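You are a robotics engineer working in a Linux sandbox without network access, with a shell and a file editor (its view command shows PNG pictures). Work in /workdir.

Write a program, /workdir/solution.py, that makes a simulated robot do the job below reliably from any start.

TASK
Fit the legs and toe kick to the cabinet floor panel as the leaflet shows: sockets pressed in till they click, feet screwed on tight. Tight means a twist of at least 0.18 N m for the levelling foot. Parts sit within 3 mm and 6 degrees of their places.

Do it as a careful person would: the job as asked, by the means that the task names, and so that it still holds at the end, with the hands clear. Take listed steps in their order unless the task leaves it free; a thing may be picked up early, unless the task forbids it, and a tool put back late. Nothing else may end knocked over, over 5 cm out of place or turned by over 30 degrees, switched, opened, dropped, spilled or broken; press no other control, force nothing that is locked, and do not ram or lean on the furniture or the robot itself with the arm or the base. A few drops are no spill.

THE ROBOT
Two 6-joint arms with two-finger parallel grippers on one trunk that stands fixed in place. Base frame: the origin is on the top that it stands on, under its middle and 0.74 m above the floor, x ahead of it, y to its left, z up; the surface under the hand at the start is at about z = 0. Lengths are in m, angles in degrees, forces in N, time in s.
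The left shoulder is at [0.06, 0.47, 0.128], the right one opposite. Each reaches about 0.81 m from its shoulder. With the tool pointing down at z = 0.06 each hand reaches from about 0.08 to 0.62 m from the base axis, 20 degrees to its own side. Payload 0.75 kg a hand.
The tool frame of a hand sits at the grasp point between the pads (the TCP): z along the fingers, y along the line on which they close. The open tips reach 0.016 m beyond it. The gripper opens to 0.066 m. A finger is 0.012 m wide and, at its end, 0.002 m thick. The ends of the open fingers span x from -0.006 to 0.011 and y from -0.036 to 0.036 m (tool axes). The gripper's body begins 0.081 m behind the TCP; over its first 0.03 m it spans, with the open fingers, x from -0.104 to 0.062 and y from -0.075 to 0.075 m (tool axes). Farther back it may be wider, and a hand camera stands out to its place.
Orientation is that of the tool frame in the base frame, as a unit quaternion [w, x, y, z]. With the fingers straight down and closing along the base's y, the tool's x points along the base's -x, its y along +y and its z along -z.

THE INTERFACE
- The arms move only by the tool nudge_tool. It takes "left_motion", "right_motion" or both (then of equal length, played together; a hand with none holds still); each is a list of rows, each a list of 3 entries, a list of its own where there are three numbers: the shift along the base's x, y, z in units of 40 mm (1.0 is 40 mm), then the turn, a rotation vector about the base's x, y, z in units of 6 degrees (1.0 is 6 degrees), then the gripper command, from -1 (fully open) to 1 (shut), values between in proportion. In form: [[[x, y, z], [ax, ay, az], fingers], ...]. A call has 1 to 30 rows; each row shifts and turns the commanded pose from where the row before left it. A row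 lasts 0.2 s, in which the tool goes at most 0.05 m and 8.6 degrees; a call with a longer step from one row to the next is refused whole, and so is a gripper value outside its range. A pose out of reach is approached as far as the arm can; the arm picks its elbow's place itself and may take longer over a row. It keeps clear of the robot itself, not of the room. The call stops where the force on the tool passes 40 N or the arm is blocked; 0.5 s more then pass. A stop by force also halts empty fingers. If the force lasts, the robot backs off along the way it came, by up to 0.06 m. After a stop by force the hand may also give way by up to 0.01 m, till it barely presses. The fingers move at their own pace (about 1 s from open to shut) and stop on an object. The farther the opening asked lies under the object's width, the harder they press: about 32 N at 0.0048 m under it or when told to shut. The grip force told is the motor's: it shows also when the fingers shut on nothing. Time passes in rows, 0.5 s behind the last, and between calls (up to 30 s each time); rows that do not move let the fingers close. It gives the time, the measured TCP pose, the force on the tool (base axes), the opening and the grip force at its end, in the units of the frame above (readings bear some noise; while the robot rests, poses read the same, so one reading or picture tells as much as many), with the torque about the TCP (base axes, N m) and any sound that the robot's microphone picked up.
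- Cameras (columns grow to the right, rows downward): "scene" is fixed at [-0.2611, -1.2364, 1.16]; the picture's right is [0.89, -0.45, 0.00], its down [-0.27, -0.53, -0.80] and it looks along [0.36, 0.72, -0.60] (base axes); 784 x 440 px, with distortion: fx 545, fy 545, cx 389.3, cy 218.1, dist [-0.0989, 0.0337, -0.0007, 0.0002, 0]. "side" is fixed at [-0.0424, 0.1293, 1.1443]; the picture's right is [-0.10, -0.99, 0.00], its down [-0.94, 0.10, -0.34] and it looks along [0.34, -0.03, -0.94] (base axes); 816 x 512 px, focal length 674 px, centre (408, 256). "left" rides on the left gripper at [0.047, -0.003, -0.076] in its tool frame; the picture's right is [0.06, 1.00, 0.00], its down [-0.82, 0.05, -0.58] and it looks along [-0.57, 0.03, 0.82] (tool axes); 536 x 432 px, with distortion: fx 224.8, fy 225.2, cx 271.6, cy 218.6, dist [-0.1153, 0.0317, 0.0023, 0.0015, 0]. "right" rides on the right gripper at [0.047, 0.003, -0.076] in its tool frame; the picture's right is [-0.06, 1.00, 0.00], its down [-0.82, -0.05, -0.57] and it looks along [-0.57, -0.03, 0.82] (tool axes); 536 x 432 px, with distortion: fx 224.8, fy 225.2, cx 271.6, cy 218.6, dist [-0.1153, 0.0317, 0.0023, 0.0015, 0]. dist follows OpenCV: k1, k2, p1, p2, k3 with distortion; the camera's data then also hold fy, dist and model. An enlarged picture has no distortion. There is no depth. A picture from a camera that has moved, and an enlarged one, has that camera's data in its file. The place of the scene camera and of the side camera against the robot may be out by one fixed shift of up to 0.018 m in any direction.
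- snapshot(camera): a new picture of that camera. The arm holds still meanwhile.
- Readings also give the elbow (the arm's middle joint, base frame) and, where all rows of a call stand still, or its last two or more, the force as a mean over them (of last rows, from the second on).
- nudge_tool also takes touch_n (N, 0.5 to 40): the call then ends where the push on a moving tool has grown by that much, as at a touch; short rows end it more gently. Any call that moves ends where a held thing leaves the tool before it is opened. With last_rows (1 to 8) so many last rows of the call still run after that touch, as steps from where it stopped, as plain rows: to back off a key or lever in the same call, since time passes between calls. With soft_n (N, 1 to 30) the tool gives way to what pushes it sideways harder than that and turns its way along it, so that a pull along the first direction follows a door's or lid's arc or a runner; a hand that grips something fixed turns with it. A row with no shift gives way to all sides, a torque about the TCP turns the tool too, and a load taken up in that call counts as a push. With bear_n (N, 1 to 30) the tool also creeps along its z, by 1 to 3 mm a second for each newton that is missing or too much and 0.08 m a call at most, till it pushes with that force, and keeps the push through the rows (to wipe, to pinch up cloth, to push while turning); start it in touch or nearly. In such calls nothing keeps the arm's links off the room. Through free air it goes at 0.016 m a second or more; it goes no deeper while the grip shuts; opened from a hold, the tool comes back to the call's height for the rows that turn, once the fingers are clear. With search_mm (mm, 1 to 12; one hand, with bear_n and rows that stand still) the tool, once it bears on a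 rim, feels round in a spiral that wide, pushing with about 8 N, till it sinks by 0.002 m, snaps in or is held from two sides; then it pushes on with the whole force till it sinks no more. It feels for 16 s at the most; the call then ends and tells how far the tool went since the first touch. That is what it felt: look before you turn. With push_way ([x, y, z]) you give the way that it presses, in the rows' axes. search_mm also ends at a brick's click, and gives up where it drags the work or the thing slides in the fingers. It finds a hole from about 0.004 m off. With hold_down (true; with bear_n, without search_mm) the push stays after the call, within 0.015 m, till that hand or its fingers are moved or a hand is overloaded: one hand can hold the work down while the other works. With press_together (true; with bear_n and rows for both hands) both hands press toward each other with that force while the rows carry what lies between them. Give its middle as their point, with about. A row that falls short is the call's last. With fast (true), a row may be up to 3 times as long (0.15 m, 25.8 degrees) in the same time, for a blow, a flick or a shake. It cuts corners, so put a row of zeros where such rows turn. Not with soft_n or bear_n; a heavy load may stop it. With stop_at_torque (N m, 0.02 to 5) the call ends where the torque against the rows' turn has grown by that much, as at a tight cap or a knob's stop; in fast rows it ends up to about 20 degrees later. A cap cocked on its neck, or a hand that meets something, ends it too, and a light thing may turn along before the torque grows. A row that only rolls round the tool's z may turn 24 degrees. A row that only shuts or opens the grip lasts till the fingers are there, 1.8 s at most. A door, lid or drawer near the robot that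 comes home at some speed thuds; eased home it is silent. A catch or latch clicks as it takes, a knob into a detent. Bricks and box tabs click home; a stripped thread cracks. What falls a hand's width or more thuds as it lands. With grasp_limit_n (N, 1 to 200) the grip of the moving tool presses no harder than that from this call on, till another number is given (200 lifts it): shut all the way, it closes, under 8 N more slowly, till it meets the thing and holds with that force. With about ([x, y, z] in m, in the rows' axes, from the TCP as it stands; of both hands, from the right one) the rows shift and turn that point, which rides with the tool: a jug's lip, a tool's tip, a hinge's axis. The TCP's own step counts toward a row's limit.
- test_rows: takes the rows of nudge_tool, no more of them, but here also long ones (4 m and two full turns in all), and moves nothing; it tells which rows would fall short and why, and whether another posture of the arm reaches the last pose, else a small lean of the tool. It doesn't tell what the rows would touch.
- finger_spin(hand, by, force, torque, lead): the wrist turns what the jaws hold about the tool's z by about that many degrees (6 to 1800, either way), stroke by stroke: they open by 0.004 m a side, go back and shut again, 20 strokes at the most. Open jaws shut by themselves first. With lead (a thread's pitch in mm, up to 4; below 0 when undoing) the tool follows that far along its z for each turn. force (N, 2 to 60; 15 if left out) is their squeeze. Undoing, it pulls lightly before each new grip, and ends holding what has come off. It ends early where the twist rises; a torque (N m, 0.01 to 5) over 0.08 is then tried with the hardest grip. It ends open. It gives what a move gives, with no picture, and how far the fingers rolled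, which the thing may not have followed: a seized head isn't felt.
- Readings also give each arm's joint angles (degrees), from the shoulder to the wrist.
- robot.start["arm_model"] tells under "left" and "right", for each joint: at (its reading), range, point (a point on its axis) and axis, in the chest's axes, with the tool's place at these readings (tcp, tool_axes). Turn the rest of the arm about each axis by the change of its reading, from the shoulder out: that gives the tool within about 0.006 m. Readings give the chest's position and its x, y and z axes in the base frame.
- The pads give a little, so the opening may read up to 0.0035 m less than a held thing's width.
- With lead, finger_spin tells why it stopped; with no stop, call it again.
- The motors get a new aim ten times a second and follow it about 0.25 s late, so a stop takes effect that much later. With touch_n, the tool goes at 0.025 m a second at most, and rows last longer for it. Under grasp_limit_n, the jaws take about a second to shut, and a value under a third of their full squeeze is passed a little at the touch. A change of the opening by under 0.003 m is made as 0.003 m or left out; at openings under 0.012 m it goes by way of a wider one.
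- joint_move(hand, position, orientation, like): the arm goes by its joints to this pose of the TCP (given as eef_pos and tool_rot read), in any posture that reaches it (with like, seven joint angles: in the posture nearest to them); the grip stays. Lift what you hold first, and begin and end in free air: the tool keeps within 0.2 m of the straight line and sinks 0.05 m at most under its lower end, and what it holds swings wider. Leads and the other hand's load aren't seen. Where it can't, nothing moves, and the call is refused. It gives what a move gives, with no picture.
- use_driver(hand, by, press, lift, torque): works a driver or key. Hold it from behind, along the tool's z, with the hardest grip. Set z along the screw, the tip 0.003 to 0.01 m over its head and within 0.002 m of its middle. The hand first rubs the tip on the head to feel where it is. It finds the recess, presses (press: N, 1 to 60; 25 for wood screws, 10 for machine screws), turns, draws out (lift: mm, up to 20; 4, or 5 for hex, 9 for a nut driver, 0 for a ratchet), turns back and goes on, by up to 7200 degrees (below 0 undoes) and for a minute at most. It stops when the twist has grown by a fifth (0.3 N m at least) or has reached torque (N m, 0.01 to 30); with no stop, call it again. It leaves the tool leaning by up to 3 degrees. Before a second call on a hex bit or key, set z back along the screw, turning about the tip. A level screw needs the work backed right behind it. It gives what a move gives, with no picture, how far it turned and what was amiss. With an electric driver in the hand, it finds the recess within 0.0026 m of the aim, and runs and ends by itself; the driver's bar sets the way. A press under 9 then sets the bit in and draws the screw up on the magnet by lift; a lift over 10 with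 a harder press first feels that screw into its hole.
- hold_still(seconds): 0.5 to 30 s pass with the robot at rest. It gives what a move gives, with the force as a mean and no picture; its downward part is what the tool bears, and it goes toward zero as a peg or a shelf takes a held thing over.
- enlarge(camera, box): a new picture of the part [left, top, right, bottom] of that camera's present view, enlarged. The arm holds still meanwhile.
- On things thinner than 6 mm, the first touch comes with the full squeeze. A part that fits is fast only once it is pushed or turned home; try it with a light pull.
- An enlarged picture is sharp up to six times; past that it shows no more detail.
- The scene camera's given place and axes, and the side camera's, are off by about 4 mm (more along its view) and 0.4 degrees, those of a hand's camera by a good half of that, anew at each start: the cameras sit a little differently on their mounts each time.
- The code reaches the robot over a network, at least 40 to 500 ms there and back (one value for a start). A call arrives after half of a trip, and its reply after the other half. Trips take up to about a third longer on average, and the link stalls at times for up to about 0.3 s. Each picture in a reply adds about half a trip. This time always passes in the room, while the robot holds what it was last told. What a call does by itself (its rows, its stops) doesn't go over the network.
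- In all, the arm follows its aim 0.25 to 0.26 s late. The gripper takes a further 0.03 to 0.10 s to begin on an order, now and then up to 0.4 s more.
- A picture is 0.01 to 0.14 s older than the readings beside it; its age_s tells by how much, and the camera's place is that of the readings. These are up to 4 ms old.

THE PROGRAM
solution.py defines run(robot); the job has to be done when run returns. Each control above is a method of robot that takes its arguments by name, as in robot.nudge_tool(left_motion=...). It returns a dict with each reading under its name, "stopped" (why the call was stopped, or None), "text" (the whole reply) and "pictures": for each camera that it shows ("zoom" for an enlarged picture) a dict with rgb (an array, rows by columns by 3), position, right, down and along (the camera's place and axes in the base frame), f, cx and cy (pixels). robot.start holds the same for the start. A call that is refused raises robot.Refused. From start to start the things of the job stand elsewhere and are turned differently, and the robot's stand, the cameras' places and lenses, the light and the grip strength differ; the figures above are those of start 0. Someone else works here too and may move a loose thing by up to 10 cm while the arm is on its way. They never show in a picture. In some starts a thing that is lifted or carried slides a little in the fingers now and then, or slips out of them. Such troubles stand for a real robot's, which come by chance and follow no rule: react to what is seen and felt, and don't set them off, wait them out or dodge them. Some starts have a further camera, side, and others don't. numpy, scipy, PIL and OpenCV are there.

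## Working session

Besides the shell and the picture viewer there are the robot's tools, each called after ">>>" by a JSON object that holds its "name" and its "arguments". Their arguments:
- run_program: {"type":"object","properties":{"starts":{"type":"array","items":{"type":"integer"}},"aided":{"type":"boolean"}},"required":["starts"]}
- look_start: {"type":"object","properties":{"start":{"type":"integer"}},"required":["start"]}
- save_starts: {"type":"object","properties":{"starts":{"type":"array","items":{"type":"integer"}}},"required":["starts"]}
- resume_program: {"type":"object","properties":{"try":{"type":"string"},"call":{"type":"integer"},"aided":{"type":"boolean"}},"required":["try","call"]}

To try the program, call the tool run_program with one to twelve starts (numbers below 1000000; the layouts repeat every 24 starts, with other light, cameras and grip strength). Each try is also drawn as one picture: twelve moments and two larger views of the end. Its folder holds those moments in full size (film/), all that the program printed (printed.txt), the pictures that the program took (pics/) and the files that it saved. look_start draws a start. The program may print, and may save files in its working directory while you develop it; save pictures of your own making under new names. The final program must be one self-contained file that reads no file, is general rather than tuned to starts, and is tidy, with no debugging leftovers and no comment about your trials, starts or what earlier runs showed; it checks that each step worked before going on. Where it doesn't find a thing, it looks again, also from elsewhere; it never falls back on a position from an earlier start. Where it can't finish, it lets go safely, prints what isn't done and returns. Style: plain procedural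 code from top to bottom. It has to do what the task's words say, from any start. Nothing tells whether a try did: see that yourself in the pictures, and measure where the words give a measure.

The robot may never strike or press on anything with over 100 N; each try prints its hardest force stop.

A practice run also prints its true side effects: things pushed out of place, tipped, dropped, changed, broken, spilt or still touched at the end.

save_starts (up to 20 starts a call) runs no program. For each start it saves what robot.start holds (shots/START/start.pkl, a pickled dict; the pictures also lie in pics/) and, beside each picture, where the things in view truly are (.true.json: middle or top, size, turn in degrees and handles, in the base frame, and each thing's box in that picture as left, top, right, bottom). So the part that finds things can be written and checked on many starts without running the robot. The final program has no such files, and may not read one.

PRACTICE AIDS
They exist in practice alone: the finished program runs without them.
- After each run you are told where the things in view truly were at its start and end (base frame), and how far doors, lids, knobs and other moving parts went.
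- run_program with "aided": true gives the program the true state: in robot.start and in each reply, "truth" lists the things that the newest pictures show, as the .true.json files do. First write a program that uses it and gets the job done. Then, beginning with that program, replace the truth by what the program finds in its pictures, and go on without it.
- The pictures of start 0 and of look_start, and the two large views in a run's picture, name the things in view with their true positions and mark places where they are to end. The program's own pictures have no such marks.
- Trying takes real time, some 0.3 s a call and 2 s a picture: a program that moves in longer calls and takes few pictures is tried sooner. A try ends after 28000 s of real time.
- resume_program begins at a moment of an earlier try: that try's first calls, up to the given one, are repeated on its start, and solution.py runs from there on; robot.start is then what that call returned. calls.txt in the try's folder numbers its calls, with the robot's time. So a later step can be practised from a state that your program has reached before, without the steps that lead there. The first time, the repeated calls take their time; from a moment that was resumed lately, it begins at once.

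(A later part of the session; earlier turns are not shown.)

```bash
cd /workdir; cat src/70_plan.py src/75_survey.py
```

```text
# ---------------------------------------------------------------- planning

CARRYING_HEIGHT = 0.165
FINGERTIP = 13 * MM
RELAY_COST = 3.0


def grasp_of(kind, heading, lean):
    """The pose of the tool in a part's frame: from above, leaning about the line on which the fingers close."""
    height = HANDLING[kind]["height"] * MM + 5 * MM * abs(np.sin(lean))
    return tool_down(height * UP, heading) @ pitch(lean) @ pose(-FINGERTIP * UP)


def grasps(kind, headings=None):
    return [grasp_of(kind, heading * DEG, lean * DEG) for heading in headings or HANDLING[kind]["headings"]
            for lean in (0, 8, -8, 16, -16, 24, -24, 32, -32)]


def way_in(kind):
    """From how far above its seat a part is led straight down."""
    return (FITS[kind]["touch"] + 14) * MM


@cache
def bare_hand(opening):
    return shape(fingers(opening) + HAND_BODY, step=12)["samples"][:, :3]


def hand_points(opening, load=None):
    """Points on the hand and on what it holds, in the tool's frame."""
    points = [bare_hand(opening)]
    if load is not None:
        points.append(apply(load["hold"], SHAPES[load["kind"]]["samples"][::5, :3]))
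    return np.concatenate(points)


def room(points, tools, things):
    """The least distance, up to 30 mm, between these things and the points, carried through these poses of the tool."""
    swept, least = np.concatenate([apply(tool, points) for tool in tools]), 30 * MM
    for thing in things:
        corners, near = corners_of(thing["kind"], thing["pose"]), swept
        for axis in range(3):
            near = near[(near[:, axis] > corners[:, axis].min() - least) & (near[:, axis] < corners[:, axis].max() + least)]
        if len(near):
            least = min(least, distance_to(near, [thing]).min())
    return least


def drawn_in(arm, tool, reach=LONGEST_REACH - 0.1 * MM):
    """The pose, shifted towards the shoulder as far as is needed to have the wrist within this distance of it."""
    offset = wrist_of(tool) - arm["shoulder"]
    share = min(1.0, np.sqrt(max(reach ** 2 - offset[2] ** 2, 0.01)) / norm(offset[:2]))
    return pose([*(offset[:2] * (share - 1)), 0]) @ tool


def ascent(arm, tool, points):
    """Poses from this one up to where the lowest of the points clears everything on the table."""
    rise = max(0.0, CARRYING_HEIGHT - apply(tool, points)[:, 2].min())
    return [drawn_in(arm, raised(tool, height)) for height in np.linspace(0, rise, int(rise / (25 * MM)) + 2)]


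def route(world, arm, goal):
    """Joint angles that lead up, across and down to the goal, round the tall things if they are in the way."""
    points = hand_points(arm["opening"], arm["load"])
    up, down = ascent(arm, tool_of(arm), points), ascent(arm, goal, points)[::-1]
    best = None
    for reach, lift in ((LONGEST_REACH, 0), (0.53, 0), (0.47, 0), (0.56, 0.06), (0.5, 0.06), (0.52, 0.12), (0.41, 0)):
        stops = [up[-1], *(drawn_in(arm, raised(end, lift), reach) for end in (up[-1], down[0])), down[0]]
        across = [inverse(arm, stop) for stop in stops]
        swept = [forward(arm, joints) for a, b in zip(across, across[1:])
                 for joints in np.linspace(a, b, int(np.abs(b - a).max() / (5 * DEG)) + 2)[1:-1]]
        spare = min(room(points, swept + stops[1:3], all_but(world, arm["load"])), 20 * MM)
        if best is None or spare > best[0] + 2 * MM:
            best = spare, across
        if spare == 20 * MM:
            break
    log('  route spare', round(best[0] / MM)) if best[0] < 15 * MM else None  #dbg
    return [inverse(arm, tool) for tool in up[1:-1]] + best[1] + [inverse(arm, tool) for tool in down[1:]]


def strain(arm, tool, height):
    """How awkward it is for the arm to come straight down to this pose from that height; infinite if it can't."""
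    if not (in_reach(arm, raised(tool, height)) and in_reach(arm, tool)):
        return np.inf
    stretch = max(0.0, stretch_of(arm, tool) - 0.55) / 0.05
    return (tilt_of(tool) / (12 * DEG)) ** 2 + 0.5 * stretch + 0.3 * (inverse(arm, tool)[5] / (120 * DEG)) ** 2


def crowding(world, arm, thing, grasp, place):
    """A cost for how near the hand and the part come to other things on the way down to a place, and for earlier
    failures there with much the same grasp."""
    kind, tool = thing["kind"], place @ grasp
    hand = hand_points(HANDLING[kind]["opening"] * MM)
    loaded = hand_points(HANDLING[kind]["width"] * MM, thing | {"hold": inv(grasp)})
    others = [other for other in all_but(world, thing, world["panel"]) if spacing(other["pose"], place) > 15 * MM]
    beside = [] if over_panel(world, place) else [world["panel"]]
    above = [high for high in ascent(arm, tool, loaded) if high[2, 3] > tool[2, 3] + way_in(kind)]
    spare = min(room(hand, [tool, raised(tool, 15 * MM)] + ascent(arm, tool, hand), others + beside),
                room(loaded, above + [raised(tool, way_in(kind))], others))
    offsets = [difference(tool, failed) for name, failed in world["snags"] if name == arm["name"]]
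    failures = sum(norm(offset[:3]) < 25 * MM and norm(offset[3:]) < 20 * DEG for offset in offsets)
    return np.inf if spare < 1 * MM else (max(0.0, 14 * MM - spare) / (6 * MM)) ** 2 + 6 * failures


def plan(world, things, places, care=1):
    """The cheapest way to take one of these parts to one of these places: (cost, arm, part, grasp, place).

    care: how many times an awkward posture counts at the place.
    """
    kind, options = things[0]["kind"], []
    for arm in world["arms"]:
        for grasp in grasps(kind):
            ends = [care * strain(arm, place @ grasp, way_in(kind)) for place in places]
            for thing in things if min(ends) < np.inf else ():
                start = strain(arm, thing["pose"] @ grasp, 45 * MM)
                options += [(start + end, arm, thing, grasp, place) for end, place in zip(ends, places)]
    best = (np.inf,)
    for cost, arm, thing, grasp, place in sorted(options, key=lambda option: option[0]):
        if cost >= best[0]:
            break
        cost += crowding(world, arm, thing, grasp, thing["pose"])
        if cost < best[0]:
            cost += crowding(world, arm, thing, grasp, place)
        if cost < best[0]:
            best = cost, arm, thing, grasp, place
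    return best


def free_spots(world, kind):
    """Poses at which a part can stand free on the panel or the table, those that both arms reach best first."""
    panel, spots = world["panel"], []
    outline = SHAPES[kind]["samples"][::12, :3] * [1, 1, 0]
    for x in np.arange(0.18, 0.4, 0.025):
        for y in np.arange(-0.15, 0.16, 0.025):
            on_panel = np.all(np.abs(apply(inv(panel["pose"]), [x, y, 0])[:2]) < [0.13, 0.1])
            spots += [pose([x, y, PANEL_TOP * on_panel], yaw_of(panel["pose"]) + turn)
                      for turn in np.arange(0, 359 / HANDLING[kind]["alike"], 45) * DEG]
    points = np.concatenate([apply(raised(spot, 22 * MM if spot[2, 3] else 10 * MM), outline) for spot in spots])
    spare = distance_to(points, [thing for thing in world["things"] if thing is not any_load(world)])
    spare = spare.reshape(len(spots), -1).min(axis=1)
    costs = [max(norm(spot[:2, 3] - arm["shoulder"][:2]) for arm in world["arms"]) for spot in spots]
    return [spots[i] for i in np.argsort(costs - 3 * np.minimum(spare, 22 * MM)) if spare[i] > 12 * MM]


def any_load(world):
    return next((arm["load"] for arm in world["arms"] if arm["load"] is not None), None)


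def plan_relay(world, things, places, care):
    """Like plan, but to a free spot from which the part goes on to one of the places more easily."""
    kind = things[0]["kind"]
    onward = [(plan(world, [{"kind": kind, "pose": spot}], places, care)[0], spot)
              for spot in free_spots(world, kind)[:16]]
    best = (np.inf,)
    for cost, spot in sorted(onward, key=lambda option: option[0]):
        if cost + RELAY_COST >= best[0] - 0.5:
            break
        first, *way = plan(world, things, all_turns(kind, spot))
        if first + cost + RELAY_COST < best[0]:
            best = first + cost + RELAY_COST, *way
    return best


def plan_strokes(world, foot):
    """The arm, the grasp and the falling turns of it with which a foot is best screwed on; or None."""
    hand, others = hand_points(WIDEST_GAP), all_but(world, foot)
    turns, centre, best = np.arange(720, 0, -8) * DEG, pose(foot["pose"][:3, 3]), (0, None)
    for arm in world["arms"]:
        for grasp in grasps("foot", [0]):
            tools = [centre @ pose(yaw=turn) @ grasp for turn in turns[:45]]
            usable = [in_reach(arm, tool) and stretch_of(arm, tool) < 0.59 and abs(inverse(arm, tool)[5]) < 160 * DEG
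                      and room(hand, [tool, raised(tool, -THREAD_LENGTH)], others) > 2 * MM for tool in tools] * 2
            for first in range(45):
                count = usable[first:].index(False)
                merit = min(count * 8 * DEG, 300 * DEG) - 2 * tilt_of(grasp) + 70 * DEG
                if count > 4 and merit > best[0]:
                    best = merit, (arm, grasp, turns[first:first + count])
    return best[1]


# ---------------------------------------------------------------- getting to know the table

# Ways to look at a spot: so many degrees aside and so many metres short of it, at this height, with this roll.
STANCES = [(0, 0.08, 0.25, 0), (-8, 0.1, 0.24, -95), (8, 0.04, 0.2, -50), (0, 0.03, 0.15, 0), (0, 0.16, 0.19, 60),
           (12, 0.07, 0.2, 100), (-10, 0.12, 0.28, 30), (10, 0.12, 0.28, -30), (0, 0.0, 0.22, -120)]

# Stations from which an arm's camera covers its side of the table.
SWEEP = [(75, 0.33, 0.3, 0, -90), (52, 0.33, 0.3, 0, -90), (29, 0.33, 0.3, 0, -90), (6, 0.33, 0.3, 0, -90),
         (-17, 0.33, 0.3, 0, -90), (-40, 0.3, 0.3, 0, -90), (-18, 0.48, 0.28, 14, 0), (10, 0.48, 0.28, 14, 0),
         (38, 0.48, 0.28, 14, 0)]


def make_world(start):
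    """All that is known of the arms and the table. The panel is first looked for between the hands."""
    arms = [make_arm(start, "left", 1), make_arm(start, "right", -1)]
    panel = {"kind": "panel", "pose": pose([np.mean([tool_of(arm)[0, 3] for arm in arms]), 0, 0])}
    stands = [{"kind": "pedestal", "pose": pose(arm["shoulder"] * [1, 1, 0])} for arm in arms]
    things = [{"kind": "pole", "pose": pose()}, *stands, panel]
    return {"arms": arms, "panel": panel, "things": things, "snags": [], "hints": [], "sweeps": 0, "step": None}


def station(arm, bearing, radius, height, lean=0.0, roll=0.0):
    """A pose of the tool by its bearing from the shoulder (degrees, towards the middle) and its distance."""
    spot = pose(arm["shoulder"] * [1, 1, 0], -arm["side"] * bearing * DEG) @ pose([radius, 0, height])
    return spot @ pitch(np.pi - lean * DEG) @ pose(yaw=arm["side"] * roll * DEG)


def facing(arm, target, aside, short, height, roll):
    """A pose of the tool whose camera has the target in its free field beside the fingers."""
    x, y, _ = target - arm["shoulder"]
    bearing = aside - arm["side"] * np.arctan2(y, x) / DEG
    tool = station(arm, bearing, np.clip(np.hypot(x, y) - short, 0.22, 0.49), height, 0, roll)
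    for _ in range(3):
        ray = target - (tool @ arm["mount"])[:3, 3]
        tool = turned(tool, np.cross(tool[:3, :3] @ [-0.12, 0, 0.99], ray / norm(ray)), tool[:3, 3])
    return drawn_in(arm, tool)


def park(robot, world, arm):
    goal = station(arm, 0, 0.3, 0.28)
    if norm(difference(goal, tool_of(arm))[:3]) > 30 * MM:
        move(robot, arm, route(world, arm, goal))


def travel(robot, world, arm, goal, rest=2):
    """Park the other arm and take this one to the goal. Tells whether it got there unhindered."""
    for other in world["arms"]:
        if other is not arm:
            park(robot, world, other)
    return not move(robot, arm, route(world, arm, goal), rest=rest)["stopped"]


def views_from(robot, world, arm, tools):
    """A view from each of these poses that the arm can safely take."""
    hand, views = hand_points(arm["opening"], arm["load"]), []
    for tool in tools:
        if in_reach(arm, tool) and room(hand, [tool], all_but(world, arm["load"])) > 10 * MM:
            travel(robot, world, arm, tool, rest=3)
            views.append(look(robot, arm))
    return views


def survey(robot, world):
    """Calibrate both arms on the panel's holes and look over the whole table. Tells whether both saw the panel."""
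    panel, views, sightings = world["panel"], [], []

    def count(arm):
        return sum(view["arm"] is arm for view, _ in sightings)

    def learn_from(view):
        sighting = sight_panel(aligned(view), panel["pose"], search=len(sightings) < 2 or not count(view["arm"]))
        if sighting:
            sightings.append((view, sighting[1]))
            panel["pose"] = calibrate(world["arms"], panel["pose"] if sightings[1:] else sighting[0], sightings)

    for arm in world["arms"]:
        for number, stance in enumerate(STANCES):
            if number < 6 or count(arm) < 4:
                for view in views_from(robot, world, arm, [facing(arm, panel["pose"][:3, 3], *stance)]):
                    views.append(view)
                    learn_from(view)
        views += views_from(robot, world, arm, [station(arm, *place) for place in SWEEP])
    for view in views:
        if all(view is not used for used, _ in sightings):
            learn_from(view)
    log('sightings', [count(arm) for arm in world["arms"]], np.array([np.sqrt(((project(aligned(v), apply(panel['pose'], m[:, :3]))[0] - m[:, 3:]) ** 2).mean()) for v, m in sightings]))  #dbg
    if min(count(arm) for arm in world["arms"]) < 2:
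        return False
    views = [aligned(view) for view in views]
    behind = GRID[..., 0] > corners_of("panel", panel["pose"])[:, 0].max()
    world["things"].append({"kind": "leaflet", "pose": candidates(views, "leaflet", 1, {}, 0, behind)[0][0]})
    world["hints"] = find_parts(world, views)[:6]
    surveyed(world, views)  #dbg
    return True


def views_of_spot(robot, world, spot):
    """Views of a spot and what is round it, by the nearer arm."""
    arm = min(world["arms"], key=lambda arm: norm(spot - arm["shoulder"]))
    stances = [(0, 0.06, 0.22, 0), (-8, 0.1, 0.2, -80), (8, 0.1, 0.2, 60)]
    return views_from(robot, world, arm, [facing(arm, spot, *stance) for stance in stances])


def look_again(robot, world):
    """Look for the missing parts: where something was seen or lost, else all over the table from new stations."""
    if world["hints"]:
        spot = world["hints"].pop(0)
        log('look again at', spot)  #dbg
        world["hints"] = [hint for hint in world["hints"] if norm((hint - spot)[:2]) > 60 * MM]
        views = views_of_spot(robot, world, spot)
        if views:
            find_parts(world, views)
    else:
        world["sweeps"] += 1
        log('sweep again')  #dbg
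        change = np.array([8, 0.02, -0.04, 0, 25]) * [world["sweeps"], 1, 1, 1, (-1) ** world["sweeps"]]
        views = [view for arm in world["arms"]
                 for view in views_from(robot, world, arm, [station(arm, *(change + place)) for place in SWEEP])]
        world["hints"] = find_parts(world, views)[:4]
    save_views(world, views)  #dbg


def forget(world, thing):
    """Note that a part is no longer where it was, so that it is looked for round there."""
    log('lost', thing["kind"], thing["pose"][:3, 3])  #dbg
    world["things"] = all_but(world, thing)
    world["hints"].insert(0, thing["pose"][:3, 3] * [1, 1, 0])
    world["sweeps"] = 0


def track_panel(robot, world, arm, search=True):
    """Look where the panel is now, as this hand sees it; what is fitted to it goes with it. Tells whether it was found.

    Without search it is only looked for within a few millimetres.
    """
    panel, view = world["panel"], look(robot, arm)
    fitted = [thing for thing in all_but(world, arm["load"]) if thing.get("site") is not None]
    model = joined([(SHAPES["panel"], pose())] + [(SHAPES[thing["kind"]] | {"samples": SHAPES[thing["kind"]]["samples"][::3]},
                                                  inv(panel["pose"]) @ thing["pose"]) for thing in fitted])
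    if arm["load"] is not None:
        arm["load"]["pose"] = tool_of(arm) @ arm["load"]["hold"]
    blockers, last = blockers_near(world, panel["pose"], *fitted), levelled(panel["pose"], 0)

    def guesses():
        yield from ((last, reach * MM) for reach in ((5, 15, 35) if search else (2.5,)))
        for place, _ in candidates([view], "panel", 2, {}) if search else ():
            yield place @ pose(yaw=np.pi * (abs(yaw_of(inv(place) @ last)) > np.pi / 2)), 20 * MM

    best, found = 0.55, None
    for guess, reach in guesses():
        spread = [reach, reach, 1.5 * MM, 0.25 * DEG, 0.25 * DEG, reach * 5]
        frame, share, _ = fit([view], model, guess, spread, reach, blockers)
        own = [(SHAPES[thing["kind"]]["solids"], frame @ inv(panel["pose"]) @ thing["pose"], 1.5 * MM) for thing in fitted]
        quality = (fit([view], SHAPES["panel"], frame, [1e-5] * 6, MM, blockers + own)[1] + min(1, 2 * share)) / 2
        log('  panel', search, round(quality, 2), round(share, 2), rel(frame, panel["pose"]), np.sqrt(np.diag(_)) / U6)  #dbg
        if quality > best:
            best, found = quality, frame
        if best > 0.8:
            break
    save(view, [(model, last if found is None else found, (0, 255, 0), blockers)], 'panel') if best < 0.8 else None  #dbg
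    if found is not None:
        shift = found @ inv(panel["pose"])
        for thing in [panel, *fitted]:
            thing["pose"] = shift @ thing["pose"]
    return found is not None


def blockers_near(world, frame, *spared):
    """The parts that may hide something at this place, as fit takes them."""
    return [(SHAPES[thing["kind"]]["solids"], thing["pose"], 1.5 * MM) for thing in all_but(world, *spared)
            if thing["kind"] in PARTS and spacing(thing["pose"], frame) < 0.3]
```

```bash
cd /workdir; cat src/10_geometry.py src/20_shapes.py src/40_fit.py src/60_search.py src/62_find.py src/65_calib.py
```

```text
# ---------------------------------------------------------------- poses (4 x 4 matrices, metres)

def rotation(vector):
    return cv2.Rodrigues(np.asarray(vector, float))[0]


def pose(position=(0, 0, 0), yaw=0.0, matrix=None):
    result = np.eye(4)
    result[:3, :3] = rotation([0, 0, yaw]) if matrix is None else matrix
    result[:3, 3] = position
    return result


def apply(frame, points):
    return np.asarray(points, float) @ frame[:3, :3].T + frame[:3, 3]


def difference(to, start):
    """Shift and rotation vector, in base axes, that lead from one pose to another."""
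    turn = Rotation.from_matrix(to[:3, :3] @ start[:3, :3].T).as_rotvec()
    return np.r_[to[:3, 3] - start[:3, 3], turn]


def displaced(frame, step):
    return pose(frame[:3, 3] + step[:3], matrix=rotation(step[3:]) @ frame[:3, :3])


def raised(frame, height):
    return pose([0, 0, height]) @ frame


def turned(frame, vector, about):
    """The pose rotated by a rotation vector about a point of the base frame."""
    matrix = rotation(vector)
    return pose(about - matrix @ about, matrix=matrix) @ frame


def yaw_of(frame):
    return np.arctan2(frame[1, 0] - frame[0, 1], frame[0, 0] + frame[1, 1])


def tilt_of(frame):
    return np.arccos(min(1.0, abs(frame[2, 2])))


def levelled(frame, height=None):
    x, y, z = frame[:3, 3]
    return pose([x, y, z if height is None else height], yaw_of(frame))


def wrapped(angle, period=2 * np.pi):
    return (angle + period / 2) % period - period / 2


def spacing(one, other):
    return norm(one[:2, 3] - other[:2, 3])


# ---------------------------------------------------------------- shapes (given in millimetres)

def rectangle(width, depth, z, chamfer=0.0, centre=(0, 0)):
    x, y, c = width / 2, depth / 2, chamfer
    corners = [(x, -y), (x, y), (-x, y), (-x, -y)]
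    if chamfer:
        corners = [(x, c - y), (x, y - c), (x - c, y), (c - x, y),
                   (-x, y - c), (-x, c - y), (c - x, -y), (x - c, -y)]
    return np.c_[np.add(corners, centre), np.full(len(corners), z)] * MM


def circle(diameter, z, centre=(0, 0), sides=32):
    angles = np.arange(sides) * 2 * np.pi / sides
    return np.c_[diameter / 2 * np.c_[np.cos(angles), np.sin(angles)] + centre, np.full(sides, z)] * MM


def solid(*outlines):
    """The convex body round these outlines: its corners, faces and edges.

    An edge is (start, end, normals of its two faces, whether it shows between two visible faces).
    """
    hull = ConvexHull(np.concatenate(outlines))
    edges = []
    for i, neighbours in enumerate(hull.neighbors):
        for k, j in enumerate(neighbours):
            one, other = hull.equations[i, :3], hull.equations[j, :3]
            if i < j and one @ other < 0.9999:
                edges.append((*hull.points[np.delete(hull.simplices[i], k)], one, other, one @ other < 0.85))
    return {"corners": hull.points, "faces": np.unique(hull.equations.round(6), axis=0), "edges": edges}


def block(width, depth, bottom, top, chamfer=0.0, centre=(0, 0)):
    return solid(*(rectangle(width, depth, z, chamfer, centre) for z in (bottom, top)))


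def cylinder(diameter, bottom, top, centre=(0, 0), sides=32):
    return solid(*(circle(diameter, z, centre, sides) for z in (bottom, top)))


def opening(outline):
    """The edges of an opening in a face that looks up."""
    return [(a, b, UP, UP, True) for a, b in zip(outline, np.roll(outline, -1, axis=0))]


def shape(solids, openings=(), step=2.0):
    """Solids and sample points along their edges, about one step apart."""
    samples = []
    for a, b, one, other, sharp in [edge for body in solids for edge in body["edges"]] + list(openings):
        count = max(1, round(norm(b - a) / (step * MM)))
        for share in (np.arange(count) + 0.5) / count:
            samples.append(np.r_[a + share * (b - a), (b - a) / norm(b - a), one, other, sharp])
    return {"solids": solids, "samples": np.array(samples)}


def joined(members):
    """One shape made of several, each given with its pose."""
    solids, samples = [], []
    for model, frame in members:
        solids += [{"faces": body["faces"] @ inv(frame)} for body in model["solids"]]
        own = model["samples"]
        samples.append(np.c_[apply(frame, own[:, :3]), own[:, 3:12] @ np.kron(np.eye(3), frame[:3, :3].T), own[:, 12]])
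    return {"solids": solids, "samples": np.concatenate(samples)}


# ---------------------------------------------------------------- fitting shapes to pictures

def make_view(picture):
    """An undistorted picture with its lens and its gradients."""
    tone = cv2.GaussianBlur(np.sqrt(picture["rgb"].astype(np.float32) / 255), (0, 0), 0.8)
    slopes = [cv2.Sobel(tone, cv2.CV_32F, *axis, scale=1 / 8) for axis in ((1, 0), (0, 1))]
    return {"rgb": picture["rgb"], "slopes": slopes, "f": picture["f"], "centre": np.array([picture["cx"], picture["cy"]])}


def project(view, points):
    """Pixels and depths of points of the base frame."""
    local = (points - view["camera"][:3, 3]) @ view["camera"][:3, :3]
    depth = np.maximum(local[..., 2], 1e-3)
    return local[..., :2] / depth[..., None] * view["f"] + view["centre"], depth


def on_plane(view, pixels, z):
    """The points at height z that these pixels show."""
    pixels = np.atleast_2d(pixels)
    rays = np.c_[(pixels - view["centre"]) / view["f"], np.ones(len(pixels))] @ view["camera"][:3, :3].T
    eye = view["camera"][:3, 3]
    return eye + rays * ((z - eye[2]) / np.minimum(rays[:, 2], -1e-3))[:, None]


def inside_picture(view, pixels, border=2):
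    height, width = view["rgb"].shape[:2]
    return np.all((pixels >= border) & (pixels <= [width - 1 - border, height - 1 - border]), axis=-1)


def hidden(points, eye, solids, frame, margin):
    """Which points the solids, placed at frame and grown by margin, hide from the eye."""
    points, eye = apply(inv(frame), points), apply(inv(frame), eye)
    result = np.zeros(len(points), bool)
    for body in solids:
        normals = body["faces"][:, :3]
        rate = (points - eye) @ normals.T
        share = (margin - body["faces"][:, 3] - normals @ eye) / np.where(rate == 0, 1e-12, rate)
        enter = np.where(rate < 0, share, 0).max(axis=1)
        result |= enter < np.minimum(np.where(rate >= 0, share, 1).min(axis=1), 1)
    return result


def visible_edges(view, model, frame, blockers=()):
    """The model's edge samples that the view shows: points and directions in the model's frame."""
    samples, eye = model["samples"], view["camera"][:3, 3]
    towards = apply(inv(frame), eye) - samples[:, :3]
    one, other = (np.sum(samples[:, k:k + 3] * towards, axis=1) > 0 for k in (6, 9))
    samples = samples[(one != other) | (one & (samples[:, 12] > 0))]
    samples = samples[inside_picture(view, project(view, apply(frame, samples[:, :3]))[0])]
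    for solids, place, margin in [(model["solids"], frame, -0.2 * MM), *view["blockers"], *blockers]:
        samples = samples[~hidden(apply(frame, samples[:, :3]), eye, solids, place, margin)]
    return samples[:, :6]


def on_outline(view, model, frame, samples):
    """Those samples behind which nothing more of the model lies, unless they are too few."""
    eye = view["camera"][:3, 3]
    beyond = eye + 3 * (apply(frame, samples[:, :3]) - eye)
    outer = ~hidden(beyond, eye, model["solids"], frame, -0.3 * MM)
    return samples[outer] if outer.sum() > 20 else samples


def edge_offsets(view, samples, frame, reach):
    """For each sample, the likeliest edge across it within reach (m).

    Gives the offsets (pixels), their trust (0 to 1) and how they change with the pose.
    """
    points = apply(frame, samples[:, :3])
    pixels, depth = project(view, points)
    along = project(view, points + samples[:, 3:] @ frame[:3, :3].T * 1e-4)[0] - pixels
    normals = along[:, ::-1] * [1, -1] / np.maximum(norm(along, axis=1), 1e-9)[:, None]
    width = np.clip(reach * view["f"] / depth, 1.5, 40)[:, None]
    steps = np.arange(-np.ceil(width.max()) - 1, np.ceil(width.max()) + 1.1, 0.5)
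    grid = (pixels[:, None] + steps[None, :, None] * normals[:, None]).astype(np.float32)
    gx, gy = (cv2.remap(slope, grid, None, cv2.INTER_LINEAR) for slope in view["slopes"])
    nx, ny = normals[:, 0, None, None], normals[:, 1, None, None]
    across, beside = norm(gx * nx + gy * ny, axis=2), norm(gx * ny - gy * nx, axis=2)
    middle = across[:, 1:-1]
    peak = (middle > across[:, :-2]) & (middle >= across[:, 2:]) & (np.abs(steps[1:-1]) <= width)
    strength = np.maximum(middle - 1.5 * beside[:, 1:-1], 0) ** 2
    trust = peak * strength / (strength + (FAINT_EDGE * max(1, reach / (1.5 * MM))) ** 2)
    best = np.argmax(trust * (1 - 0.6 * (steps[1:-1] / width) ** 2).clip(0), axis=1)
    rows = np.arange(len(samples))
    before, at, after = (across[rows, best + k] for k in range(3))
    offsets = steps[best + 1] + 0.25 * (before - after) / np.minimum(before - 2 * at + after, -1e-9)
    slant = np.sum(normals * (pixels - view["centre"]), axis=1) / view["f"]
    pull = np.c_[normals, -slant] @ view["camera"][:3, :3].T * (view["f"] / depth)[:, None]
    trust = trust[rows, best]
    return np.where(trust > 0, offsets, 0), trust, np.c_[pull, np.cross(points - frame[:3, 3], pull)], width[:, 0]


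def fit(views, model, guess, spread, reach, blockers=()):
    """Refine a pose by the edges in the views.

    spread: how far the guess may be out in x, y, z (m) and about them (rad); reach: how far to
    look for edges at first (m). Gives the pose, the share of its edges that were found and the
    pose's covariance.
    """
    frame, prior = guess, np.diag(1 / np.square(spread))
    share, information = 0.0, prior
    for round_, span in enumerate(np.geomspace(reach, 0.4 * MM, 9)):
        if round_ % 3 == 0:
            shown = [(view, visible_edges(view, model, frame, blockers)) for view in views]
            shown = [(view, on_outline(view, model, frame, samples) if span > 3.5 * MM else samples)
                     for view, samples in shown if len(samples) > 8]
        if not shown:
            return guess, 0.0, inv(prior)
        offsets, trust, slopes, width = (np.concatenate(column) for column in zip(
            *[edge_offsets(view, samples, frame, span) for view, samples in shown]))
        step, noise = np.zeros(6), np.maximum(width / 2.5, 0.5)
        for _ in range(4):
            weights = trust / (1 + ((offsets - slopes @ step) / noise) ** 2) ** 2 / (3 * noise) ** 2
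            information = prior + slopes.T @ (slopes * weights[:, None])
            step = np.linalg.solve(information, slopes.T @ (weights * offsets) + prior @ difference(guess, frame))
        frame = displaced(frame, step)
        share = np.mean(trust * (np.abs(offsets - slopes @ step) < 0.7 * width))
    return frame, share, inv(information)


# ---------------------------------------------------------------- searching the table

CELL = 3 * MM
GRID = np.stack(np.meshgrid(np.arange(-0.06, 0.76, CELL), np.arange(-0.75, 0.81, CELL), indexing="ij"), axis=-1)
WHITE, PLAIN, DARK, ORANGE, EDGE = range(5)


def along(outline, count):
    """So many points on each side of an outline."""
    shares = (np.arange(count) + 0.5) / count
    return np.concatenate([outline + share * (np.roll(outline, -1, axis=0) - outline) for share in shares])


def lined_up(start, end, count):
    return np.linspace(start, end, count) * MM


# For each kind: the range of turns to try, and probes as (points at one height, look, whether it is to show there).
ROUND_PROBES = [(circle(width, 32, sides=12), DARK, width < 52) for width in (30, 46, 62, 84)]
PROBES = {
    "panel": (180 * DEG, [(along(rectangle(310, 250, 18), 5), WHITE, True),
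                          (along(rectangle(370, 310, 18), 5), WHITE, False)]),
    "leaflet": (15 * DEG, [(along(rectangle(80, 405, 10, centre=(52, 0)), 7), PLAIN, True),
                           (along(rectangle(104, 435, 10, centre=(50, 0)), 7), PLAIN, False)]),
    "socket": (0, ROUND_PROBES),
    "foot": (0, ROUND_PROBES),
    "leg": (0, [(circle(14, z, sides=4), PLAIN, True) for z in (10, 50, 80)]
            + [(circle(width, z, sides=8), PLAIN, False) for width, z in ((50, 32), (38, 80))]),
    "clip": (360 * DEG, [(along(rectangle(35, 35, 10), 2), ORANGE, True), (rectangle(12, 12, 10), ORANGE, False),
                         (lined_up((0, 26, 10), (0, 40, 10), 3), ORANGE, True)]),
    "board": (180 * DEG, [(lined_up((-165, y, 92), (165, y, 92), 16), EDGE, y != 0) for y in (-8, 0, 0, 8)]
              + [(lined_up((-x, 0, 92), (x, 0, 92), 2), EDGE, x == 170) for x in (160, 170)]),
}


def looks_of(view):
    """Masks of the pixels that are white, colourless, dark, orange or on an edge, and of those beside the fingers.

    Colours are judged against the wood of the table.
    """
    tone = np.log(cv2.GaussianBlur(view["rgb"].astype(np.float32), (0, 0), 0.7) + 6)
    warmth, redness, light = tone[..., 0] - tone[..., 2], tone[..., 0] - tone[..., 1], tone[..., 1]
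    height, width = light.shape
    pixels = np.stack(np.meshgrid(np.arange(1.5, width, 4), np.arange(1.5, height, 4)), axis=-1)
    free = ~hidden(on_plane(view, pixels.reshape(-1, 2), 0), view["camera"][:3, 3], *view["blockers"][0])
    free = cv2.resize(free.reshape(pixels.shape[:2]).astype(np.float32), (width, height)) > 0.9
    lit = free & (light >= np.percentile(light[free], 25))
    wood = lit & (warmth > np.percentile(warmth[lit], 90) - 0.2)
    plain = warmth < np.median(warmth[wood]) - 0.22
    white = plain & (tone[..., 2] > np.median(tone[..., 2][wood]) + 0.15)
    dark = (light < np.median(light[wood]) - 0.6) & (warmth < np.median(warmth[wood]))
    orange = (redness > np.median(redness[wood]) + 0.28) & ~plain
    slope = sum(np.sum(slope ** 2, axis=2) for slope in view["slopes"])
    edge = slope / (slope + (2 * FAINT_EDGE) ** 2)
    return (np.dstack([white, plain, dark, orange, edge, free]) * free[..., None]).astype(np.float32)


def evidence(views, z):
    """For each cell of the grid at height z, the share of the views that show each look there. Steep views count most."""
    points = np.dstack([GRID, np.full(GRID.shape[:2], z)])
    total = np.zeros((*GRID.shape[:2], 6), np.float32)
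    for view in views:
        if "looks" not in view:
            view["looks"] = looks_of(view)
        rays = points - view["camera"][:3, 3]
        weight = (rays[..., 2] ** 2 / np.sum(rays ** 2, axis=2)) ** 2
        pixels = project(view, points)[0].astype(np.float32)
        total += cv2.remap(view["looks"], pixels, None, cv2.INTER_LINEAR) * weight[..., None]
    return total[..., :5] / (total[..., 5:] + 0.02)


def candidates(views, kind, count, maps, base=0.0, allowed=True):
    """The likeliest poses of a thing that stands at height base, with their scores. maps keeps the evidence."""
    turns, probes = PROBES[kind]
    reach = max(norm(points[:, :2], axis=1).max() for points, _, _ in probes)
    border, layers = int(reach / CELL) + 1, []
    for points, look_, wanted in probes:
        z = round(base + points[0, 2], 3)
        if z not in maps:
            maps[z] = evidence(views, z)
        layer = np.pad(maps[z][..., look_], border)
        layers.append((layer if wanted else 1 - layer) / len(points) / len(probes))
    rows, columns = GRID.shape[:2]
    best, best_yaw = np.zeros((2, rows, columns))
    for yaw in np.linspace(-turns / 2, turns / 2, int(turns * reach / CELL) + 1):
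        score = np.zeros((rows, columns), np.float32)
        for (points, _, _), layer in zip(probes, layers):
            for i, j in np.round(apply(pose(yaw=yaw), points)[:, :2] / CELL).astype(int) + border:
                score += layer[i:i + rows, j:j + columns]
        best_yaw[score > best] = yaw
        best = np.maximum(best, score * allowed)
    found = []
    for _ in range(count):
        cell = np.unravel_index(best.argmax(), best.shape)
        found.append((pose([*GRID[cell], base], best_yaw[cell]), best[cell]))
        best[norm(GRID - GRID[cell], axis=2) < 35 * MM] = 0
    return found


STANDING = [6 * MM, 6 * MM, 2 * MM, 0.3 * DEG, 0.3 * DEG, 12 * DEG]
OTHER_TURNS = {"socket": (0, 30, 60), "leg": (0, 30, 60), "board": (0, 180)}
LEAST_SCORE = {"socket": 0.76, "foot": 0.76, "leg": 0.74, "clip": 0.78, "board": 0.68}
USUAL_SHARE = {"socket": 0.7, "foot": 0.8, "leg": 0.62, "clip": 0.62, "board": 0.68}
LEAST_QUALITY = 0.68
RACK_HEIGHT = 10 * MM


def best_views(views, kind, frame):
    """The few views that show most of a thing, from near and from above."""
    def merit(view):
        eye = view["camera"][:3, 3]
        shown = inside_picture(view, project(view, corners)[0]) & ~hidden(corners, eye, *view["blockers"][0])
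        return shown.mean() ** 3 * (eye[2] - frame[2, 3]) / norm(eye - frame[:3, 3]) ** 2

    corners = corners_of(kind, frame)
    merits = np.array([merit(view) for view in views])
    return [views[i] for i in np.argsort(-merits)[:3] if merits[i] > 0.4 * merits.max()]


def examine(views, kind, guess):
    """Fit a standing part near the guess. Gives its pose and its quality: how well it fits, 1 being as usual."""
    views = best_views(views, kind, guess)
    fits = [fit(views, SHAPES[kind], guess @ pose(yaw=turn * DEG), STANDING, 7 * MM)
            for turn in OTHER_TURNS.get(kind, (0,))]
    frame, share, _ = max(fits, key=lambda result: result[1])
    return frame, share / USUAL_SHARE[kind]


def missing(world):
    return [kind for kind, total in PARTS.items() if len(of_kind(world, kind)) < total]


def add_part(world, kind, frame):
    """Add a part to the world, unless that place is taken or none of its kind is missing."""
    thing = {"kind": kind, "pose": frame, "done": False}
    thing["site"] = site_of(world, thing)
    others = all_but(world, world["panel"])
    apart = distance_to(corners_of(kind, frame), others).min() > -3 * MM
    apart &= all(spacing(frame, other["pose"]) > 25 * MM for other in others)
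    if kind in missing(world) and (apart if thing["site"] is None else thing["site"] in free_sites(world, kind)):
        world["things"].append(thing)


def find_parts(world, views):
    """Add those missing parts that the views show to the world. Gives the spots that deserve a closer look."""
    cells = np.c_[GRID.reshape(-1, 2), np.full(GRID[..., 0].size, 9 * MM)]
    to_panel = distance_to(cells, [world["panel"]]).reshape(GRID.shape[:2])
    vacant = distance_to(cells + 15 * MM * UP, world["things"]).reshape(GRID.shape[:2]) > 5 * MM
    maps, found = {}, []
    for kind in missing(world):
        grounds = [(0.0, to_panel > 0), (PANEL_TOP, to_panel < 0)] + [(RACK_HEIGHT, to_panel > 0)] * (kind == "board")
        for base, ground in grounds:
            for guess, score in candidates(views, kind, 2 * PARTS[kind] + 1, maps, base, vacant & ground):
                if score > LEAST_SCORE[kind]:
                    found.append((*examine(views, kind, guess), kind))
        if kind == world["step"]:
            found += [(*examine(views, kind, seat(world, kind, site)), kind) for site in free_sites(world, kind)]
    found.sort(key=lambda result: -result[1])
    for frame, quality, kind in found:
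        if quality > LEAST_QUALITY:
            add_part(world, kind, frame)
    log('  found', [(kind, round(quality, 2), frame[:3, 3].round(3).tolist()) for frame, quality, kind in found[:22]], 'missing', missing(world))  #dbg
    return [frame[:3, 3] for frame, _, kind in found
            if kind in missing(world) and distance_to([frame[:3, 3] + 25 * MM * UP], world["things"])[0] > 5 * MM]


# ---------------------------------------------------------------- calibration

def hole_marks(view, frame):
    """The panel's holes that show as dark spots where this pose puts them: their places on it and their pixels."""
    holes = np.c_[HOLES, np.full(len(HOLES), PANEL_TOP / MM)] * MM
    pixels, depth = project(view, apply(frame, holes))
    shown = inside_picture(view, pixels, 14) & ~hidden(apply(frame, holes), view["camera"][:3, 3], *view["blockers"][0])
    marks = []
    for hole, pixel, radius in zip(holes[shown], pixels[shown], 8 * MM * view["f"] / depth[shown]):
        size = 2 * int(radius + 1) + 1
        patch = cv2.getRectSubPix(view["rgb"][..., 2].astype(np.float32), (size, size), tuple(pixel))
        dark = np.clip((0.85 - patch / np.percentile(patch, 75)) / 0.4, 0, 1)
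        offsets = np.arange(size) - size // 2
        shift = np.array([dark.sum(axis=0) @ offsets, dark.sum(axis=1) @ offsets]) / max(dark.sum(), 1e-6)
        if dark.max() > 0.4 and dark.mean() < 0.4 and norm(shift) < radius / 3:
            marks.append(np.r_[hole, pixel + shift])
    return np.array(marks) if len(marks) >= max(6, 0.7 * shown.sum()) else None


def sight_panel(view, guess, search=True):
    """The panel's pose in one view and the marks of its holes, or None."""
    def guesses():
        yield guess
        for place, _ in candidates([view], "panel", 3, {}) if search else ():
            yield from (place, place @ pose(yaw=np.pi))

    for start in guesses():
        for reach in (8 * MM, 20 * MM):
            frame, share, _ = fit([view], SHAPES["panel"], start, [25 * MM] * 3 + [6 * DEG] * 3, reach)
            marks = hole_marks(view, frame) if share > 0.7 else None
            if marks is not None:
                return frame, marks
    return None


def calibrate(arms, panel, sightings):
    """Find the joint offsets, the camera mounts and the panel's place that explain all sightings of its holes."""
    def set_up(values):
        for arm, own in zip(arms, values[3:].reshape(2, 15)):
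            arm.update(offsets=own[:6], shoulder=arm["given_shoulder"] + own[6:9],
                       mount=displaced(arm["given_mount"], own[9:]))
        return pose([*values[:2], 0], values[2])

    def misfit(values):
        place = set_up(values)
        misses = [project(aligned(view), apply(place, marks[:, :3]))[0] - marks[:, 3:] for view, marks in sightings]
        return np.r_[np.concatenate(misses).ravel() / 0.4, values[3:] / spread]

    spread = np.tile([0.6 * DEG] * 3 + [3 * DEG] * 3 + [8 * MM, 8 * MM, 1.5 * MM] + [2.5 * MM] * 3 + [0.25 * DEG] * 3, 2)
    start = least_squares(misfit, np.r_[panel[:2, 3], yaw_of(panel), np.zeros(30)], x_scale=0.01, max_nfev=10).x
    return set_up(least_squares(misfit, start, x_scale=0.01, loss="soft_l1", f_scale=2, max_nfev=10).x)
```

```bash
cd /workdir; ls runs | tail -12; for d in runs/027* runs/026*; do echo $d; ls -l --time-style=full-iso $d/ck*.pkl | awk '{print $7}' | sort | sed -n '1p;$p'; done; free -m; nproc; df -h /workdir | tail -1; du -sh runs; cat ed.py lg.py
```

```text
022_start2
022_start21
023_start12
024_start12
025_start12
026_start12
026_start4
027_start0
027_start2
027_start21
027_start9
028_start21
runs/027_start0
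17:33:07.220717696
18:51:49.576562186
runs/027_start2
17:32:55.136525613
18:13:34.564587496
runs/027_start21
17:32:55.973354191
18:07:02.432607492
runs/027_start9
17:33:05.928026161
18:17:46.989817185
runs/026_start12
15:58:28.168510474
16:36:53.609042653
runs/026_start4
15:57:38.815560604
17:09:50.777033782
               total        used        free      shared  buff/cache   available
Mem:            3984         286        3752          13         139        3698
Swap:              0           0           0
2
/dev/vda        252G  4.6G   77G   6% /
3.0G	runs
def sub(f,a,b):
    f='/workdir/src/'+f; s=open(f).read(); assert s.count(a)==1,(f,a,s.count(a)); open(f,'w').write(s.replace(a,b))
def between(f,a,b,new):
    f='/workdir/src/'+f; s=open(f).read(); i=s.index(a); j=s.index(b,i+1) if b else len(s); open(f,'w').write(s[:i]+new+s[j:])
import sys,re,glob
f=sorted(glob.glob(f'/workdir/runs/{sys.argv[1]}/log.txt'))[0]
a,b=(int(x) for x in (sys.argv[2:4] or (0,99999))); skip=sys.argv[4:] 
for l in open(f):
    m=re.match(r'\[(\d+) ',l)
    if m and a<=int(m[1])<=b and not any(k in l for k in skip):
        l=re.sub(r'(\d\.\d)\d+',r'\1',l); l=re.sub(r' +',' ',l).replace('[ ','[').replace(' ]',']').replace('-0.0','0').replace('-0. ','0 ').replace('0.0','0')
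        print(l.strip()[:260])
```

```bash
cd /workdir; cat > solution.py <<'E'
import time,os
def run(robot):
    open('/workdir/resume.txt').read()
    t=time.time()
    for i in range(6):
        robot.hold_still(seconds=3)
    t1=time.time()
    for i in range(4): robot.enlarge(camera='left',box=[0,0,536,432])
    t2=time.time()
    time.sleep(20)
    open('/workdir/conc.txt','a').write(f'{os.getpid()} {t%1000:.1f} {t1-t:.1f} {t2-t1:.1f} {time.time()%1000:.1f}\n')
E
rm -f conc.txt
```

```text
(no output)
```

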